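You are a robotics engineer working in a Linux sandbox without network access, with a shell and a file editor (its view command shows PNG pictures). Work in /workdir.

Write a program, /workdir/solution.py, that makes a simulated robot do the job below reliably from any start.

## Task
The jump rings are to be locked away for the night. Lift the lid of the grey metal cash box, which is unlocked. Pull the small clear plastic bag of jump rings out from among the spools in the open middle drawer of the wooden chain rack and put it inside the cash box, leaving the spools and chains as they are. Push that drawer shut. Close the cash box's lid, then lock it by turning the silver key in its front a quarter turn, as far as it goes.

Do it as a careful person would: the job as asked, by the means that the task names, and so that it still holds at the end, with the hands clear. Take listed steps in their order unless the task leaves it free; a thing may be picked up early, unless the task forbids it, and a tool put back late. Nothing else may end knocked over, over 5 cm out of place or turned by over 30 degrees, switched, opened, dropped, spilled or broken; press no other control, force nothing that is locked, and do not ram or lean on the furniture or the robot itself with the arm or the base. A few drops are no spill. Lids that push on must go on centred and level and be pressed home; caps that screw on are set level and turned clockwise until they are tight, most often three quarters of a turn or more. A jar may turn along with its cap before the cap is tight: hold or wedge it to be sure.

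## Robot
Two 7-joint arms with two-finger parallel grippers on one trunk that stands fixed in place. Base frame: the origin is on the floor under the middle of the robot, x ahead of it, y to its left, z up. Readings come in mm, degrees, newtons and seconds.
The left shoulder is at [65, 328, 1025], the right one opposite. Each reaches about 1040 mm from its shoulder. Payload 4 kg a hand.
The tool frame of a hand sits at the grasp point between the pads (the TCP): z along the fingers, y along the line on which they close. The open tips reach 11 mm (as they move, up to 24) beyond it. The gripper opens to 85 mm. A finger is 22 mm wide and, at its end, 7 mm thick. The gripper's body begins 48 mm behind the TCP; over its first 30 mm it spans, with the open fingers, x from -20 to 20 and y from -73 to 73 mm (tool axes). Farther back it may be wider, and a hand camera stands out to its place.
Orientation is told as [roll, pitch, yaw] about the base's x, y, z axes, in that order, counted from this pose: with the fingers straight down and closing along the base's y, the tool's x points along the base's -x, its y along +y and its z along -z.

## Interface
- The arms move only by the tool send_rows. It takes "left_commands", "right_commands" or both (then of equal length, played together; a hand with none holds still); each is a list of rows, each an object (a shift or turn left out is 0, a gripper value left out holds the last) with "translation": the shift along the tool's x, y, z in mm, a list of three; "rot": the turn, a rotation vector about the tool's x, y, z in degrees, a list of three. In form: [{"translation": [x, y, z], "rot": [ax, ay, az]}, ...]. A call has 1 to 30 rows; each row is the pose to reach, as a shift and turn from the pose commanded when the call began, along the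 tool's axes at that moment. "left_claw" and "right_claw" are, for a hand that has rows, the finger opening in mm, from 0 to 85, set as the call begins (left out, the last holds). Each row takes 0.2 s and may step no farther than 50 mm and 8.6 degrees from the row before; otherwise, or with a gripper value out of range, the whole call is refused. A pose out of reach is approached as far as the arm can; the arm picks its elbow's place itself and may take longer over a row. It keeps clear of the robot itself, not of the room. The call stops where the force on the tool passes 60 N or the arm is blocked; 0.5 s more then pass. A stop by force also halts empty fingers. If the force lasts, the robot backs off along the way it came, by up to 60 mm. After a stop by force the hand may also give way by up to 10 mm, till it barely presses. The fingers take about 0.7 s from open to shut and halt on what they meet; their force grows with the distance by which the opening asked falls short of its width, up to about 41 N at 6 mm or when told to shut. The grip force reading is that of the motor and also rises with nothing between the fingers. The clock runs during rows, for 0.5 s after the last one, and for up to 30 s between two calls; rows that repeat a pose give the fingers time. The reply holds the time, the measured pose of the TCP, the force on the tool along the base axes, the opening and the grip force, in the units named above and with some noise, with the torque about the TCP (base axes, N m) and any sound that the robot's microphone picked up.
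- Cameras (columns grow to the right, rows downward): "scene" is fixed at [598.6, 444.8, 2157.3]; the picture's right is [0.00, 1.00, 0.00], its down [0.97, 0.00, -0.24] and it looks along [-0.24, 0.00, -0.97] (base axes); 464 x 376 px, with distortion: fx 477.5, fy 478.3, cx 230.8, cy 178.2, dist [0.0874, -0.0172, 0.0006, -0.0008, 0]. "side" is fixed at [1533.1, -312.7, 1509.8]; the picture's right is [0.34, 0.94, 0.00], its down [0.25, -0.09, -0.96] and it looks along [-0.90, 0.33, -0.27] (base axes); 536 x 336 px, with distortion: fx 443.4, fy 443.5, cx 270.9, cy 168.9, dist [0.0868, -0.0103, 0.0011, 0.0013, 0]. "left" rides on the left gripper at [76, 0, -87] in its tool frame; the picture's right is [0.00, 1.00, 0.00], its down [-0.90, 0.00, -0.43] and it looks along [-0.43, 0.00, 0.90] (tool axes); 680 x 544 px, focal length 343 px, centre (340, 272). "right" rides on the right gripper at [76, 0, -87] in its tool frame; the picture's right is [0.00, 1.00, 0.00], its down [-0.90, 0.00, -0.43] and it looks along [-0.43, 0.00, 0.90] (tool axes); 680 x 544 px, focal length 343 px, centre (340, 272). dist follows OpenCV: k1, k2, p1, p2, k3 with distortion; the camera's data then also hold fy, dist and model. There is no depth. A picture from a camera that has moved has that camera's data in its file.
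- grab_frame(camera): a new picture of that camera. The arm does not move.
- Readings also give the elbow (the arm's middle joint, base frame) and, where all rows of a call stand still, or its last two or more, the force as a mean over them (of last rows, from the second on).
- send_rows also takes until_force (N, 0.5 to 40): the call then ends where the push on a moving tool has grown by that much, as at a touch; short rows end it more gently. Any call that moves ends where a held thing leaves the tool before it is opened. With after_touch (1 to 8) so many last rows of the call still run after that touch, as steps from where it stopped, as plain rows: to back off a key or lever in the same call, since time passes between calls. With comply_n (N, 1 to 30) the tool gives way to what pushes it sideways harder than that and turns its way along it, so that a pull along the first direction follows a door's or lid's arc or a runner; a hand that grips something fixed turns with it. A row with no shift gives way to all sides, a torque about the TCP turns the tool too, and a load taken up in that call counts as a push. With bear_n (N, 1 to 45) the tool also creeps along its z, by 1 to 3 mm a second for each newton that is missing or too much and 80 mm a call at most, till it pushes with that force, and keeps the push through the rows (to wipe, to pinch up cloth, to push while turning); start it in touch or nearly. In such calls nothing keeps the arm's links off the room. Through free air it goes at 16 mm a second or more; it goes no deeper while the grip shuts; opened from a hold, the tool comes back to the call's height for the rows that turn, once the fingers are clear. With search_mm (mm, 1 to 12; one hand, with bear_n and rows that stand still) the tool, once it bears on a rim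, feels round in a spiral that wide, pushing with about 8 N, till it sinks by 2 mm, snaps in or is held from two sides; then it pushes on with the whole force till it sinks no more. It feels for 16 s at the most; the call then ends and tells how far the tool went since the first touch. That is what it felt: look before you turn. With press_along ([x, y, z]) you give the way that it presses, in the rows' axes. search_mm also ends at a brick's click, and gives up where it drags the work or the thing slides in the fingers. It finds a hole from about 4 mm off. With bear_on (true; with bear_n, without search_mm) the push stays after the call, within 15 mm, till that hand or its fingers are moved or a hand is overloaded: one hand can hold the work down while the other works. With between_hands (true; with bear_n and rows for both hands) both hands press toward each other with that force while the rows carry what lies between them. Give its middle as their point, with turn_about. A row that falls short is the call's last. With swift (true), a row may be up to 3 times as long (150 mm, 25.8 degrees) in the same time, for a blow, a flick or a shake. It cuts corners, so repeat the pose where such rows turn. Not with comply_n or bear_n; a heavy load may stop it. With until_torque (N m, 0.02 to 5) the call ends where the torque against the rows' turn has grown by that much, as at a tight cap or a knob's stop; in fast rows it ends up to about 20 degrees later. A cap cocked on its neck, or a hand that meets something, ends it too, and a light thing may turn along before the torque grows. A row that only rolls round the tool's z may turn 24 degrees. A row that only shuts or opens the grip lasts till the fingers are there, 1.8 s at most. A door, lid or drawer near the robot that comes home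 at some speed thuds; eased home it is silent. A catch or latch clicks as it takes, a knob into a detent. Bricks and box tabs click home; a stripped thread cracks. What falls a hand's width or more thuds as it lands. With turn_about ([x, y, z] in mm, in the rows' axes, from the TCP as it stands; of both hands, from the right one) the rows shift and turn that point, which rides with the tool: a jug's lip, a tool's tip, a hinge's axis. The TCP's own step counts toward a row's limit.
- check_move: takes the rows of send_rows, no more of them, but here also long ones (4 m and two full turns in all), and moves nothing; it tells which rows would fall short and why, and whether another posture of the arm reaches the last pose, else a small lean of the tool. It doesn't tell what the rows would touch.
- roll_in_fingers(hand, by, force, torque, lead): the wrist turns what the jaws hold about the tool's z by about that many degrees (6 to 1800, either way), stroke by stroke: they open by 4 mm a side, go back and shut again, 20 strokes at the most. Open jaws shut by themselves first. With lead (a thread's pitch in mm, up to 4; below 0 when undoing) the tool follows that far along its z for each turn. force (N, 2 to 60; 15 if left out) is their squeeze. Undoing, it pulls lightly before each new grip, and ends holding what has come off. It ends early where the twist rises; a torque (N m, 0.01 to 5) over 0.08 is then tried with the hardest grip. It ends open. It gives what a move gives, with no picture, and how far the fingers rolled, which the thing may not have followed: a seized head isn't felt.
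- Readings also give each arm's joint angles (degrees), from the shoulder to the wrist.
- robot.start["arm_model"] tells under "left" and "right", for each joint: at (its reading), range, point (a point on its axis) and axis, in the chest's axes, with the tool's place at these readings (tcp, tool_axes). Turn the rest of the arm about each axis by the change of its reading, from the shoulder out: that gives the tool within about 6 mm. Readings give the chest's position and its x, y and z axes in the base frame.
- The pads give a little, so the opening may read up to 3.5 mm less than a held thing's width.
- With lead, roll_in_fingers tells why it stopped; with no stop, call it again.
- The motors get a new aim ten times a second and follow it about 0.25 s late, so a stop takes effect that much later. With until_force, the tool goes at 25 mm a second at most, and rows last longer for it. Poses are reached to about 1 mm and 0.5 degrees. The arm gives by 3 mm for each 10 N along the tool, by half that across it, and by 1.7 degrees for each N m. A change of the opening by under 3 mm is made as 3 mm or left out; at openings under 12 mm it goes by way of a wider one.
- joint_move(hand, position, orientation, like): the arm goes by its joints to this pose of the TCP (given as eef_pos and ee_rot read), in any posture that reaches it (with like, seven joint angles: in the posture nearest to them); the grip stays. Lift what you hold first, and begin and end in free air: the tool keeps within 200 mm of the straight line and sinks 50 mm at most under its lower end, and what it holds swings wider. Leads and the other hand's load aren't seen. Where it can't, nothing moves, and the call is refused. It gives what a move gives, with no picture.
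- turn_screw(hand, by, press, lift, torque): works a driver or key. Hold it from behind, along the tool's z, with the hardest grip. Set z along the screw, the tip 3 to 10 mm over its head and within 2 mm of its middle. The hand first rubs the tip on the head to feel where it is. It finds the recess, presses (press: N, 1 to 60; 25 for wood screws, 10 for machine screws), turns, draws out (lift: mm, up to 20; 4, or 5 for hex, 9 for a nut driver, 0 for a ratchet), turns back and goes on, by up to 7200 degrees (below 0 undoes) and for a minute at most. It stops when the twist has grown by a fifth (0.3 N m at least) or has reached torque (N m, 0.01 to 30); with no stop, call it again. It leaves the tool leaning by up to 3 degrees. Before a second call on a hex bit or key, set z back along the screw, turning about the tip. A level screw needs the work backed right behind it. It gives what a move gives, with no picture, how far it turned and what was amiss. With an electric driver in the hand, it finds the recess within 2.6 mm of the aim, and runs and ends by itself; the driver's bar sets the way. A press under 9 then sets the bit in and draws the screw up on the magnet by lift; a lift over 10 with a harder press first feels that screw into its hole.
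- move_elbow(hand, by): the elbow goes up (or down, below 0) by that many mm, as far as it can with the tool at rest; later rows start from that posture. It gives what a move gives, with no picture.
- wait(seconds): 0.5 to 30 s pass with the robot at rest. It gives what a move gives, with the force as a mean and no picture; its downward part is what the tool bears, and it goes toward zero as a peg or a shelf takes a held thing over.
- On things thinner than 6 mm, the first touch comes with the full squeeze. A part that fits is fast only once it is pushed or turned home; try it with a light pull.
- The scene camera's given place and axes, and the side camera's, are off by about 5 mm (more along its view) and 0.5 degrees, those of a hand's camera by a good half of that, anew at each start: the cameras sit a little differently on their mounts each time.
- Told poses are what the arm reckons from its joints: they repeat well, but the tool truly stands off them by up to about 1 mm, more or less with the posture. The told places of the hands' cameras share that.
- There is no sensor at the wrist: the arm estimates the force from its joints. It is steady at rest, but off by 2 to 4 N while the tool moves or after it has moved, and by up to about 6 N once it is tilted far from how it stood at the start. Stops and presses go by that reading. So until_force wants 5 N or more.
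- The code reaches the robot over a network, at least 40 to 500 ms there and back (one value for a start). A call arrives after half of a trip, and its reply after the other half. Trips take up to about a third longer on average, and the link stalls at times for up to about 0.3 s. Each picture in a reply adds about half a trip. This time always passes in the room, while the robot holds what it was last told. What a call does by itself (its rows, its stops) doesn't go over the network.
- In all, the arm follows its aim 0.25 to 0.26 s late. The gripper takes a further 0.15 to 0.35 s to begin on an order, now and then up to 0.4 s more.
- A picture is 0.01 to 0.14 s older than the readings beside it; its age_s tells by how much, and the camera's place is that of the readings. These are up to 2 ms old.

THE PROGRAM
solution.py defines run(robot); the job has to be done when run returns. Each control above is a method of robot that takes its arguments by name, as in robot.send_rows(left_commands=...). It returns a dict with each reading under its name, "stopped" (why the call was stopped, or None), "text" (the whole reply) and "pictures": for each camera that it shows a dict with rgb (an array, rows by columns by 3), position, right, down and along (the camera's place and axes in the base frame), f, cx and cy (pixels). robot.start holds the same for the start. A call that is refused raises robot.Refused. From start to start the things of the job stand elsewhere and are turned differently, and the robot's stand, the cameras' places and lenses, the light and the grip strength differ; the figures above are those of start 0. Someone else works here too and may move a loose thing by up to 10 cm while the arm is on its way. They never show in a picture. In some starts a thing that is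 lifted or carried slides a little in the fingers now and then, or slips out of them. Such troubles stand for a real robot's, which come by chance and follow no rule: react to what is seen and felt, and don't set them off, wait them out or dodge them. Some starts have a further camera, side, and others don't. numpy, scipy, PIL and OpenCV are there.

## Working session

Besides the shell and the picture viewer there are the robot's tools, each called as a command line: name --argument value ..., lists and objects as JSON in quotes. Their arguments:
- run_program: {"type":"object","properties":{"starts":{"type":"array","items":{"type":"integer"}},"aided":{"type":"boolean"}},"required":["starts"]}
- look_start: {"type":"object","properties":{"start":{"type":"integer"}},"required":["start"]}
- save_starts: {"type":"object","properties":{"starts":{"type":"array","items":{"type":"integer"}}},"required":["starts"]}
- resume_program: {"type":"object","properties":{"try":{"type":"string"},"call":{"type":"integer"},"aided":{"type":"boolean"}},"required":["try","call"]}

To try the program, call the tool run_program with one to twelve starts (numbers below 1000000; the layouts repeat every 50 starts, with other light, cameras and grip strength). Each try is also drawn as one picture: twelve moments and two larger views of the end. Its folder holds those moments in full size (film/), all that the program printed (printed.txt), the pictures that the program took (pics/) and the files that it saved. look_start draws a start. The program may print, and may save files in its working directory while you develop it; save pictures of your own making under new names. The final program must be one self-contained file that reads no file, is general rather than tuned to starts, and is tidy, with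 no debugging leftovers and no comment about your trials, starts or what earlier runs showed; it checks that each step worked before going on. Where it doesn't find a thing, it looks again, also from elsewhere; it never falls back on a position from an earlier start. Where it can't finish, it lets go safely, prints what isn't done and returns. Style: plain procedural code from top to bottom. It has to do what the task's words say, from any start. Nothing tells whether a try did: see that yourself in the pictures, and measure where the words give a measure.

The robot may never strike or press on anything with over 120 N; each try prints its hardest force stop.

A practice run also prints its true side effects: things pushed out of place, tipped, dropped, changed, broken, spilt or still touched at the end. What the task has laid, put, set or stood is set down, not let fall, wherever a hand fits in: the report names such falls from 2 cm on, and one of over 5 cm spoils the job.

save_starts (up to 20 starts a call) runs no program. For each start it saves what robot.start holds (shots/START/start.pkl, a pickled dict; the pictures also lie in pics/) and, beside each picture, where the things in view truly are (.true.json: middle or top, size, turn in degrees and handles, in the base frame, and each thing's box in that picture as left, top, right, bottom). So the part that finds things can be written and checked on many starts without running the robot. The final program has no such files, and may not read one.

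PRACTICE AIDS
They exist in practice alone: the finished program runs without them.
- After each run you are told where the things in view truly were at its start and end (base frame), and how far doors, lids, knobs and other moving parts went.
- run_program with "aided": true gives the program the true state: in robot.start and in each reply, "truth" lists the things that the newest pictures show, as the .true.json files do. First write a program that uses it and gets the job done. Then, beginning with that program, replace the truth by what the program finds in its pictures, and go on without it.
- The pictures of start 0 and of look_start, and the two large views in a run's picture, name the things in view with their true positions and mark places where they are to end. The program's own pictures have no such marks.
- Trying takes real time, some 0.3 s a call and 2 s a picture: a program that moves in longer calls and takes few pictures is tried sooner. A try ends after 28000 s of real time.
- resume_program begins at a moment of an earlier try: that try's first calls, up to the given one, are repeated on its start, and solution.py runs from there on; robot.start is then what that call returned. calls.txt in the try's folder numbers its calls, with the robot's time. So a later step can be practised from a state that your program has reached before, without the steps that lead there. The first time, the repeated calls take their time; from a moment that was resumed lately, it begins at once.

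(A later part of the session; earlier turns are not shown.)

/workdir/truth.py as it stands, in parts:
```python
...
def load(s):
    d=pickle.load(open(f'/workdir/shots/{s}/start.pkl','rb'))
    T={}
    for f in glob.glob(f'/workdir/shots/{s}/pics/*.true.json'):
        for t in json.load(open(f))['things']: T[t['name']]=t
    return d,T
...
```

run_program --starts '[800,846,812,839,836,841,810,814]'

```text
start 800: the program ran to its end; ended at 304 s after 103 calls; force stops 0; side effects: none; picture: runs/064_start800/film.png
truly, at the start (base frame, mm): cash box lid middle [494.0, 413.0, 1016.0], turned to -0.0 degrees (shut 0.0, open 105.0); small bag of jump rings middle [149.0, 714.0, 1111.0], turned 76.0 degrees; middle chain drawer middle [150.0, 658.0, 1106.0], slid to 125.0 (shut 0.0, open 125.0); cash box key middle [438.0, 342.0, 969.0], turned to 90.0 degrees (shut 0.0, open 90.0); cash box middle [494.0, 414.0, 966.0], turned -35.0 degrees; garnet bead chain spool middle [259.0, 583.0, 1102.0], turned -45.0 degrees; pink bead chain spool middle [271.0, 620.0, 1102.0], turned -45.0 degrees; tagged empty spool middle [245.0, 643.0, 1102.0], turned -45.0 degrees; red enamel chain spool middle [208.0, 635.0, 1109.0], turned -45.0 degrees; empty spool middle [220.0, 668.0, 1102.0], turned -45.0 degrees; rose gold heart chain spool middle [371.0, 695.0, 1226.0], turned -45.0 degrees; rose gold cable chain spool middle [308.0, 680.0, 976.0], turned -45.0 degrees; gold paperclip chain spool middle [194.0, 695.0, 1102.0], turned -45.0 degrees; green enamel chain spool middle [159.0, 683.0, 1102.0], turned -45.0 degrees; rose gold paperclip chain spool middle [393.0, 740.0, 1226.0], turned -45.0 degrees; gold figaro chain spool middle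 [167.0, 719.0, 1102.0], turned -45.0 degrees
truly, at the end (base frame, mm): cash box lid middle [492.0, 413.0, 1016.0], turned to -0.0 degrees (shut 0.0, open 105.0); small bag of jump rings middle [534.0, 413.0, 943.0], turned 57.0 degrees; middle chain drawer middle [238.0, 746.0, 1106.0], slid to 0.0 (shut 0.0, open 125.0); cash box key middle [437.0, 342.0, 974.0], turned to 0.0 degrees (shut 0.0, open 90.0)
truly, parts that move: cash box lid turns from 0 (shut) to 105 (open) degrees: -0 at the start, -0 to 105 on the way, -0 at the end; middle chain drawer slides from 0 (shut) to 125 (open) mm: 125 at the start, -0 to 125 on the way, 0 at the end; cash box key turns from 0 (shut) to 90 (open) degrees: 90 at the start, -0 to 90 on the way, 0 at the end; top chain drawer slides from 0 (shut) to 125 (open) mm: 0 at the start, 0 to 0 on the way, 0 at the end

start 846: the program ran to its end; ended at 288 s after 106 calls; force stops 0; side effects: none; picture: runs/064_start846/film.png
truly, at the start (base frame, mm): cash box lid middle [487.0, 424.0, 1016.0], turned to -0.0 degrees (shut 0.0, open 105.0); small bag of jump rings middle [78.0, 714.0, 1111.0], turned 76.0 degrees; middle chain drawer middle [79.0, 658.0, 1106.0], slid to 125.0 (shut 0.0, open 125.0); cash box key middle [427.0, 357.0, 969.0], turned to 90.0 degrees (shut 0.0, open 90.0); cash box middle [486.0, 426.0, 966.0], turned -39.0 degrees; garnet bead chain spool middle [188.0, 583.0, 1102.0], turned -45.0 degrees; green bead chain middle [123.0, 555.0, 1123.0]; pink bead chain spool middle [200.0, 620.0, 1102.0], turned -45.0 degrees; tagged empty spool middle [174.0, 643.0, 1102.0], turned -45.0 degrees; rose gold heart chain spool middle [300.0, 695.0, 1226.0], turned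 -45.0 degrees; red enamel chain spool middle [137.0, 635.0, 1109.0], turned -45.0 degrees; spare gold rope chain spool middle [728.0, 332.0, 962.0], turned -45.0 degrees; rose gold cable chain spool middle [238.0, 680.0, 976.0], turned -45.0 degrees; empty spool middle [150.0, 668.0, 1102.0], turned -45.0 degrees; welding stylus middle [730.0, 243.0, 948.0], turned -45.0 degrees; chunky paperclip chain middle [207.0, 698.0, 1248.0]
truly, at the end (base frame, mm): cash box lid middle [487.0, 422.0, 1016.0], turned to -0.0 degrees (shut 0.0, open 105.0); small bag of jump rings middle [476.0, 463.0, 943.0], turned 51.0 degrees; middle chain drawer middle [168.0, 746.0, 1106.0], slid to 0.0 (shut 0.0, open 125.0); cash box key middle [429.0, 353.0, 974.0], turned to -0.0 degrees (shut 0.0, open 90.0); chunky paperclip chain middle [207.0, 698.0, 1248.0]; rose gold heart chain spool middle [300.0, 695.0, 1226.0], turned -45.0 degrees; long oval chain middle [191.0, 713.0, 1245.0]
truly, parts that move: cash box lid turns from 0 (shut) to 105 (open) degrees: -0 at the start, -0 to 105 on the way, -0 at the end; middle chain drawer slides from 0 (shut) to 125 (open) mm: 125 at the start, -0 to 125 on the way, 0 at the end; cash box key turns from 0 (shut) to 90 (open) degrees: 90 at the start, -0 to 90 on the way, -0 at the end; welder power key slides from 0 (shut) to 2 (open) mm: -0 at the start, -0 to -0 on the way, -0 at the end; top chain drawer slides from 0 (shut) to 125 (open) mm: 0 at the start, 0 to 0 on the way, 0 at the end

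start 812: the program ran to its end; ended at 305 s after 102 calls; force stops 0; side effects: none; picture: runs/064_start812/film.png
truly, at the start (base frame, mm): cash box lid middle [664.0, -269.0, 1016.0], turned to -0.0 degrees (shut 0.0, open 105.0); small bag of jump rings middle [962.0, 98.0, 1111.0], turned -14.0 degrees; middle chain drawer middle [905.0, 98.0, 1106.0], slid to 125.0 (shut 0.0, open 125.0); cash box key middle [597.0, -209.0, 969.0], turned to 90.0 degrees (shut 0.0, open 90.0); welding stylus middle [490.0, -554.0, 948.0], turned -135.0 degrees; spare gold rope chain spool middle [580.0, -552.0, 962.0], turned -135.0 degrees; cash box middle [665.0, -268.0, 966.0], turned -128.0 degrees; copper earth plate middle [388.0, -657.0, 946.0], turned -135.0 degrees; gold bangle middle [276.0, -728.0, 943.0], turned -135.0 degrees
truly, at the end (base frame, mm): cash box lid middle [665.0, -260.0, 1016.0], turned to -0.0 degrees (shut 0.0, open 105.0); small bag of jump rings middle [644.0, -292.0, 943.0], turned -64.0 degrees; middle chain drawer middle [993.0, 9.0, 1106.0], slid to 0.0 (shut 0.0, open 125.0); cash box key middle [597.0, -200.0, 974.0], turned to -0.0 degrees (shut 0.0, open 90.0)
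truly, parts that move: cash box lid turns from 0 (shut) to 105 (open) degrees: -0 at the start, -0 to 105 on the way, -0 at the end; middle chain drawer slides from 0 (shut) to 125 (open) mm: 125 at the start, -0 to 125 on the way, 0 at the end; cash box key turns from 0 (shut) to 90 (open) degrees: 90 at the start, -0 to 90 on the way, -0 at the end; top chain drawer slides from 0 (shut) to 125 (open) mm: 0 at the start, 0 to 0 on the way, 0 at the end

start 839: the program ran to its end; ended at 326 s after 103 calls; force stops 0; side effects: none; picture: runs/064_start839/film.png
truly, at the start (base frame, mm): cash box lid middle [563.0, -371.0, 1016.0], turned to -0.0 degrees (shut 0.0, open 105.0); small bag of jump rings middle [891.0, 28.0, 1111.0], turned -14.0 degrees; middle chain drawer middle [834.0, 27.0, 1106.0], slid to 125.0 (shut 0.0, open 125.0); cash box key middle [514.0, -296.0, 969.0], turned to 90.0 degrees (shut 0.0, open 90.0); cash box middle [565.0, -371.0, 966.0], turned -143.0 degrees; welding stylus middle [419.0, -624.0, 948.0], turned -135.0 degrees; spare gold rope chain spool middle [509.0, -622.0, 962.0], turned -135.0 degrees; copper earth plate middle [317.0, -728.0, 946.0], turned -135.0 degrees
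truly, at the end (base frame, mm): cash box lid middle [562.0, -367.0, 1016.0], turned to -0.0 degrees (shut 0.0, open 105.0); small bag of jump rings middle [537.0, -405.0, 943.0], turned -68.0 degrees; middle chain drawer middle [923.0, -62.0, 1106.0], slid to 0.0 (shut 0.0, open 125.0); cash box key middle [513.0, -292.0, 974.0], turned to -0.0 degrees (shut 0.0, open 90.0)
truly, parts that move: cash box lid turns from 0 (shut) to 105 (open) degrees: -0 at the start, -0 to 105 on the way, -0 at the end; middle chain drawer slides from 0 (shut) to 125 (open) mm: 125 at the start, -0 to 125 on the way, 0 at the end; cash box key turns from 0 (shut) to 90 (open) degrees: 90 at the start, -0 to 90 on the way, -0 at the end; welder power key slides from 0 (shut) to 2 (open) mm: -0 at the start, -0 to -0 on the way, -0 at the end; top chain drawer slides from 0 (shut) to 125 (open) mm: 0 at the start, 0 to 0 on the way, 0 at the end

start 836: the program ran to its end; ended at 295 s after 104 calls; force stops 0; side effects: none; picture: runs/064_start836/film.png
truly, at the start (base frame, mm): cash box lid middle [679.0, -284.0, 1016.0], turned to -0.0 degrees (shut 0.0, open 105.0); small bag of jump rings middle [962.0, 98.0, 1111.0], turned -14.0 degrees; middle chain drawer middle [905.0, 98.0, 1106.0], slid to 125.0 (shut 0.0, open 125.0); cash box key middle [631.0, -208.0, 969.0], turned to 90.0 degrees (shut 0.0, open 90.0); welding stylus middle [490.0, -554.0, 948.0], turned -135.0 degrees; spare gold rope chain spool middle [580.0, -552.0, 962.0], turned -135.0 degrees; cash box middle [680.0, -284.0, 966.0], turned -145.0 degrees; copper earth plate middle [388.0, -657.0, 946.0], turned -135.0 degrees; gold bangle middle [276.0, -728.0, 943.0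], turned -135.0 degrees
truly, at the end (base frame, mm): cash box lid middle [675.0, -283.0, 1016.0], turned to -0.0 degrees (shut 0.0, open 105.0); small bag of jump rings middle [724.0, -267.0, 943.0], turned -31.0 degrees; middle chain drawer middle [993.0, 9.0, 1106.0], slid to 0.0 (shut 0.0, open 125.0); cash box key middle [625.0, -208.0, 974.0], turned to -0.0 degrees (shut 0.0, open 90.0)
truly, parts that move: cash box lid turns from 0 (shut) to 105 (open) degrees: -0 at the start, -0 to 105 on the way, -0 at the end; middle chain drawer slides from 0 (shut) to 125 (open) mm: 125 at the start, -0 to 125 on the way, 0 at the end; cash box key turns from 0 (shut) to 90 (open) degrees: 90 at the start, -0 to 90 on the way, -0 at the end; welder power key slides from 0 (shut) to 2 (open) mm: -0 at the start, -0 to -0 on the way, -0 at the end; top chain drawer slides from 0 (shut) to 125 (open) mm: 0 at the start, 0 to 0 on the way, 0 at the end; bottom chain drawer slides from 0 (shut) to 125 (open) mm: 0 at the start, 0 to 0 on the way, 0 at the end

start 841: the program ran to its end; ended at 295 s after 103 calls; force stops 0; side effects: small bag of jump rings was let fall 3 cm into its place; picture: runs/064_start841/film.png
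truly, at the start (base frame, mm): cash box lid middle [658.0, -298.0, 1016.0], turned to -0.0 degrees (shut 0.0, open 105.0); small bag of jump rings middle [962.0, 98.0, 1111.0], turned -14.0 degrees; middle chain drawer middle [905.0, 98.0, 1106.0], slid to 125.0 (shut 0.0, open 125.0); cash box key middle [609.0, -223.0, 969.0], turned to 90.0 degrees (shut 0.0, open 90.0); welding stylus middle [490.0, -554.0, 948.0], turned -135.0 degrees; cash box middle [660.0, -298.0, 966.0], turned -143.0 degrees; spare gold rope chain spool middle [580.0, -552.0, 962.0], turned -135.0 degrees; copper earth plate middle [388.0, -657.0, 946.0], turned -135.0 degrees; gold bangle middle [276.0, -728.0, 943.0], turned -135.0 degrees
truly, at the end (base frame, mm): cash box lid middle [659.0, -292.0, 1016.0], turned to -0.0 degrees (shut 0.0, open 105.0); small bag of jump rings middle [706.0, -273.0, 943.0], turned -22.0 degrees; middle chain drawer middle [993.0, 9.0, 1106.0], slid to 0.0 (shut 0.0, open 125.0); cash box key middle [610.0, -217.0, 974.0], turned to -0.0 degrees (shut 0.0, open 90.0)
truly, parts that move: cash box lid turns from 0 (shut) to 105 (open) degrees: -0 at the start, -0 to 105 on the way, -0 at the end; middle chain drawer slides from 0 (shut) to 125 (open) mm: 125 at the start, -0 to 125 on the way, 0 at the end; cash box key turns from 0 (shut) to 90 (open) degrees: 90 at the start, -0 to 90 on the way, -0 at the end; welder power key slides from 0 (shut) to 2 (open) mm: -0 at the start, -0 to -0 on the way, -0 at the end; top chain drawer slides from 0 (shut) to 125 (open) mm: 0 at the start, 0 to 0 on the way, 0 at the end

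start 810: the program ran to its end; ended at 274 s after 100 calls; force stops 0; side effects: none; picture: runs/064_start810/film.png
truly, at the start (base frame, mm): cash box lid middle [661.0, 105.0, 1016.0], turned to -0.0 degrees (shut 0.0, open 105.0); small bag of jump rings middle [610.0, 650.0, 1111.0], turned 31.0 degrees; middle chain drawer middle [571.0, 609.0, 1106.0], slid to 125.0 (shut 0.0, open 125.0); cash box key middle [572.0, 91.0, 969.0], turned to 90.0 degrees (shut 0.0, open 90.0); garnet bead chain middle [529.0, 446.0, 1124.0]; garnet bead chain spool middle [595.0, 479.0, 1102.0], turned -90.0 degrees; pink bead chain spool middle [630.0, 497.0, 1102.0], turned -90.0 degrees; antique gold rope chain middle [633.0, 446.0, 997.0]; red enamel chain spool middle [596.0, 552.0, 1109.0], turned -90.0 degrees; tagged empty spool middle [628.0, 532.0, 1102.0], turned -90.0 degrees; rose gold cable chain middle [634.0, 491.0, 999.0]; empty spool middle [628.0, 566.0, 1102.0], turned -90.0 degrees; green enamel chain spool middle [596.0, 621.0, 1102.0], turned -90.0 degrees; gold paperclip chain spool middle [629.0, 604.0, 1102.0], turned -90.0 degrees; gold rolo chain spool middle [595.0, 657.0, 1102.0], turned -90.0 degrees; gold bangle middle [710.0, -420.0, 943.0], turned -90.0 degrees
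truly, at the end (base frame, mm): cash box lid middle [657.0, 101.0, 1016.0], turned to -0.0 degrees (shut 0.0, open 105.0); small bag of jump rings middle [690.0, 71.0, 943.0], turned 15.0 degrees; middle chain drawer middle [696.0, 609.0, 1106.0], slid to 0.0 (shut 0.0, open 125.0); cash box key middle [568.0, 84.0, 974.0], turned to -0.0 degrees (shut 0.0, open 90.0)
truly, parts that move: cash box lid turns from 0 (shut) to 105 (open) degrees: -0 at the start, -0 to 105 on the way, -0 at the end; middle chain drawer slides from 0 (shut) to 125 (open) mm: 125 at the start, -0 to 125 on the way, 0 at the end; cash box key turns from 0 (shut) to 90 (open) degrees: 90 at the start, -0 to 90 on the way, -0 at the end; welder power key slides from 0 (shut) to 2 (open) mm: -0 at the start, -0 to -0 on the way, -0 at the end; top chain drawer slides from 0 (shut) to 125 (open) mm: 0 at the start, 0 to 0 on the way, 0 at the end

start 814: the program ran to its end; ended at 302 s after 102 calls; force stops 0; side effects: none; picture: runs/064_start814/film.png
truly, at the start (base frame, mm): cash box lid middle [644.0, -288.0, 1016.0], turned to -0.0 degrees (shut 0.0, open 105.0); small bag of jump rings middle [560.0, 200.0, 1111.0], turned 31.0 degrees; middle chain drawer middle [521.0, 159.0, 1106.0], slid to 125.0 (shut 0.0, open 125.0); cash box key middle [555.0, -274.0, 969.0], turned to 90.0 degrees (shut 0.0, open 90.0); double gold curb chain middle [480.0, 314.0, 1128.0]; fine gold chain middle [479.0, 294.0, 1124.0]; gold bar chain middle [479.0, 273.0, 1124.0]; gold ring chain middle [480.0, 254.0, 1125.0]; gold bar chain spool middle [544.0, 310.0, 1102.0], turned -90.0 degrees; gold ring chain spool middle [550.0, 273.0, 1102.0], turned -90.0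 degrees; gold cable chain spool middle [546.0, 241.0, 1102.0], turned -90.0 degrees; gold curb chain spool middle [574.0, 321.0, 1104.0], turned -90.0 degrees; fine gold chain spool middle [575.0, 291.0, 1104.0], turned -90.0 degrees; gold rolo chain spool middle [545.0, 207.0, 1102.0], turned -90.0 degrees; short empty spool middle [577.0, 257.0, 1093.0], turned -90.0 degrees; gold wheat chain spool middle [578.0, 225.0, 1102.0], turned -90.0 degrees
truly, at the end (base frame, mm): cash box lid middle [638.0, -289.0, 1016.0], turned to -0.0 degrees (shut 0.0, open 105.0); small bag of jump rings middle [651.0, -365.0, 943.0], turned -13.0 degrees; middle chain drawer middle [646.0, 159.0, 1106.0], slid to 0.0 (shut 0.0, open 125.0); cash box key middle [549.0, -276.0, 974.0], turned to 0.0 degrees (shut 0.0, open 90.0)
truly, parts that move: cash box lid turns from 0 (shut) to 105 (open) degrees: -0 at the start, -0 to 105 on the way, -0 at the end; middle chain drawer slides from 0 (shut) to 125 (open) mm: 125 at the start, -0 to 125 on the way, 0 at the end; cash box key turns from 0 (shut) to 90 (open) degrees: 90 at the start, -0 to 90 on the way, 0 at the end; top chain drawer slides from 0 (shut) to 125 (open) mm: 0 at the start, 0 to 0 on the way, 0 at the end; bottom chain drawer slides from 0 (shut) to 125 (open) mm: 0 at the start, 0 to 0 on the way, 0 at the end
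```

```bash
cd /workdir && ls runs/064_start841 runs/064_start841/pics runs/064_start841/film | head -100; sed -n 35,62p runs/064_start841/calls.txt | cut -c1-260; cat runs/064_*/printed.txt
```

```text
runs/064_start841:
calls.txt
film
film.png
pics
printed.txt
solution.py

runs/064_start841/film:
00_0s.png
01_18s.png
02_60s.png
03_77s.png
04_109s.png
05_121s.png
06_149s.png
07_171s.png
08_205s.png
09_228s.png
10_278s.png
11_295s.png

runs/064_start841/pics:
000_left.json
000_left.png
000_right.json
000_right.png
000_scene.json
000_scene.png
000_side.json
000_side.png
007_left.json
007_left.png
008_right.json
008_right.png
009_scene.json
009_scene.png
010_side.json
010_side.png
011_left.json
011_left.png
012_right.json
012_right.png
015_left.json
015_left.png
017_left.json
017_left.png
023_right.json
023_right.png
026_right.json
026_right.png
033_right.json
033_right.png
038_left.json
038_left.png
041_left.json
041_left.png
043_left.json
043_left.png
046_left.json
046_left.png
050_left.json
050_left.png
058_left.json
058_left.png
066_left.json
066_left.png
077_left.json
077_left.png
079_left.json
079_left.png
085_right.json
085_right.png
091_right.json
091_right.png
094_right.json
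094_right.png
098_right.json
098_right.png
103_right.json
103_right.png
108_left.json
108_left.png
115_left.json
115_left.png
119_left.json
119_left.png
126_left.json
126_left.png
35 119.6 s joint_move
36 119.7 s grab_frame
37 121.4 s send_rows
38 125.4 s send_rows
39 125.5 s grab_frame
40 127.8 s send_rows
41 129.2 s send_rows
42 131.8 s send_rows
43 133.5 s send_rows
44 141.1 s send_rows
45 141.1 s grab_frame
46 144.0 s send_rows
47 147.0 s send_rows
48 148.1 s send_rows
49 149.3 s send_rows
50 152.0 s send_rows
51 155.1 s joint_move
52 155.1 s grab_frame
53 161.2 s joint_move
54 164.7 s joint_move
55 165.8 s send_rows
56 171.3 s send_rows
57 173.4 s send_rows
58 175.0 s send_rows
59 183.3 s joint_move
60 183.3 s grab_frame
61 186.7 s joint_move
62 186.7 s grab_frame
```

View /workdir/runs/064_start841/film.png

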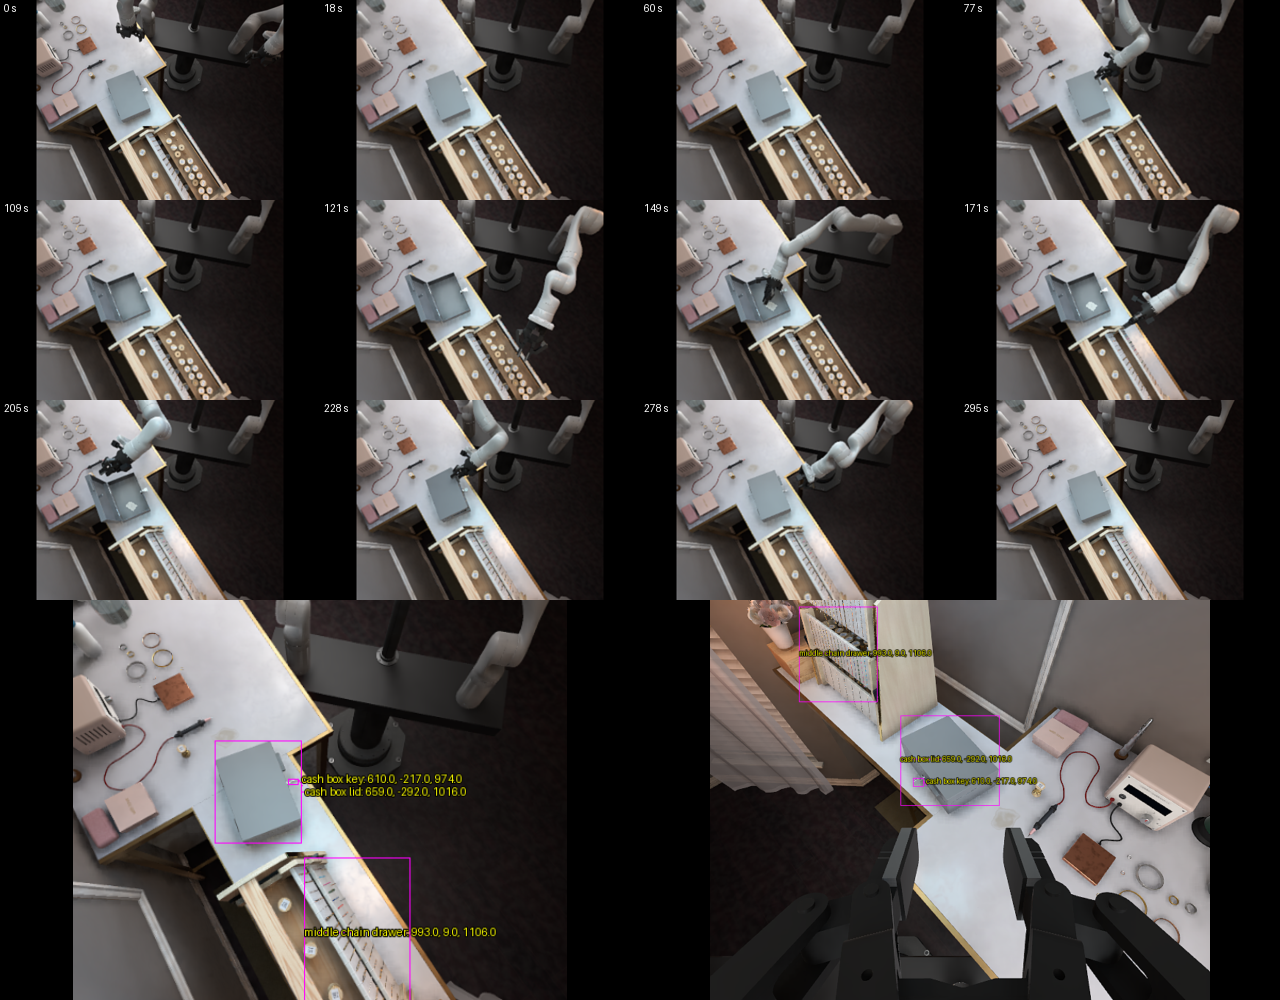

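```bash
cd /workdir && python - <<'E'
import json,glob,numpy as np
np.set_printoptions(precision=2,suppress=True)
for d in sorted(glob.glob('runs/06[234]_*')):
    rows=[]
    for f in sorted(glob.glob(d+'/pics/*_left.json')+glob.glob(d+'/pics/*_right.json')):
        j=json.load(open(f)); r=np.array(j['right']); 
        rows.append((f.split('/')[-1][:-5],r,j))
    out=[]
    for k,(n,r,j) in enumerate(rows):
        if 50<int(n[:3])<68 and abs(r[2])>0.5:
            z=0.9*np.array(j['along'])-0.43*np.array(j['down'])
            out.append((n,round(float(np.degrees(np.arcsin(r[2])))),z))
    print(d,out[:1])
E
```

```text
runs/062_start737 [('060_left', 55, array([ 0.64, -0.51, -0.57]))]
runs/062_start738 [('058_left', 55, array([ 0.58, -0.65, -0.49]))]
runs/062_start740 [('062_left', 55, array([ 0.58, -0.58, -0.57]))]
runs/062_start742 [('057_left', 55, array([ 0.5 , -0.65, -0.57]))]
runs/062_start743 [('060_left', 55, array([ 0.45, -0.68, -0.57]))]
runs/062_start744 [('060_left', 42, array([ 0.6 , -0.47, -0.64]))]
runs/063_start745 [('059_left', 42, array([ 0.31, -0.6 , -0.74]))]
runs/063_start747 [('058_left', 42, array([ 0.68, -0.48, -0.55]))]
runs/063_start748 [('061_left', 55, array([ 0.57, -0.59, -0.57]))]
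runs/063_start749 [('058_left', 55, array([ 0.63, -0.52, -0.57]))]
runs/063_start757 [('060_left', 42, array([ 0.48, -0.46, -0.74]))]
runs/063_start779 [('060_left', 42, array([ 0.46, -0.61, -0.64]))]
runs/064_start800 [('060_left', 42, array([ 0.67,  0.03, -0.74]))]
runs/064_start810 [('059_left', 42, array([ 0.52, -0.42, -0.74]))]
runs/064_start812 [('059_left', 42, array([ 0.22, -0.8 , -0.55]))]
runs/064_start814 [('058_right', 55, array([ 0.42, -0.7 , -0.57]))]
runs/064_start836 [('060_left', -42, array([ 0.79, -0.25, -0.55]))]
runs/064_start839 [('061_left', 42, array([-0.  , -0.83, -0.55]))]
runs/064_start841 [('058_left', -42, array([ 0.8 , -0.24, -0.55]))]
runs/064_start846 [('060_left', -42, array([-0.16,  0.65, -0.74]))]
```

View /workdir/runs/064_start841/pics/058_left.png

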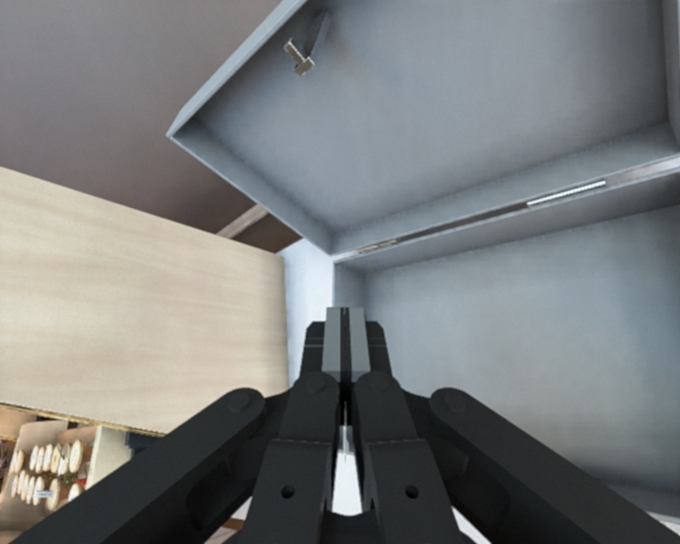

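```bash
cd /workdir && cmp solution.py runs/064_start814/solution.py && cmp solution.py runs/062_start737/solution.py && echo same; cat runs/06[234]_*/printed.txt | wc -c; grep -nE "truth|pickle|imwrite|np\.load|open\(|print\(" solution.py
```

```text
same
0
1073:        print('Not done: %s (%s).' % (', '.join(name for name, _ in steps), reason))
1079:        print('The arm is not folded away (%s).' % reason)
```

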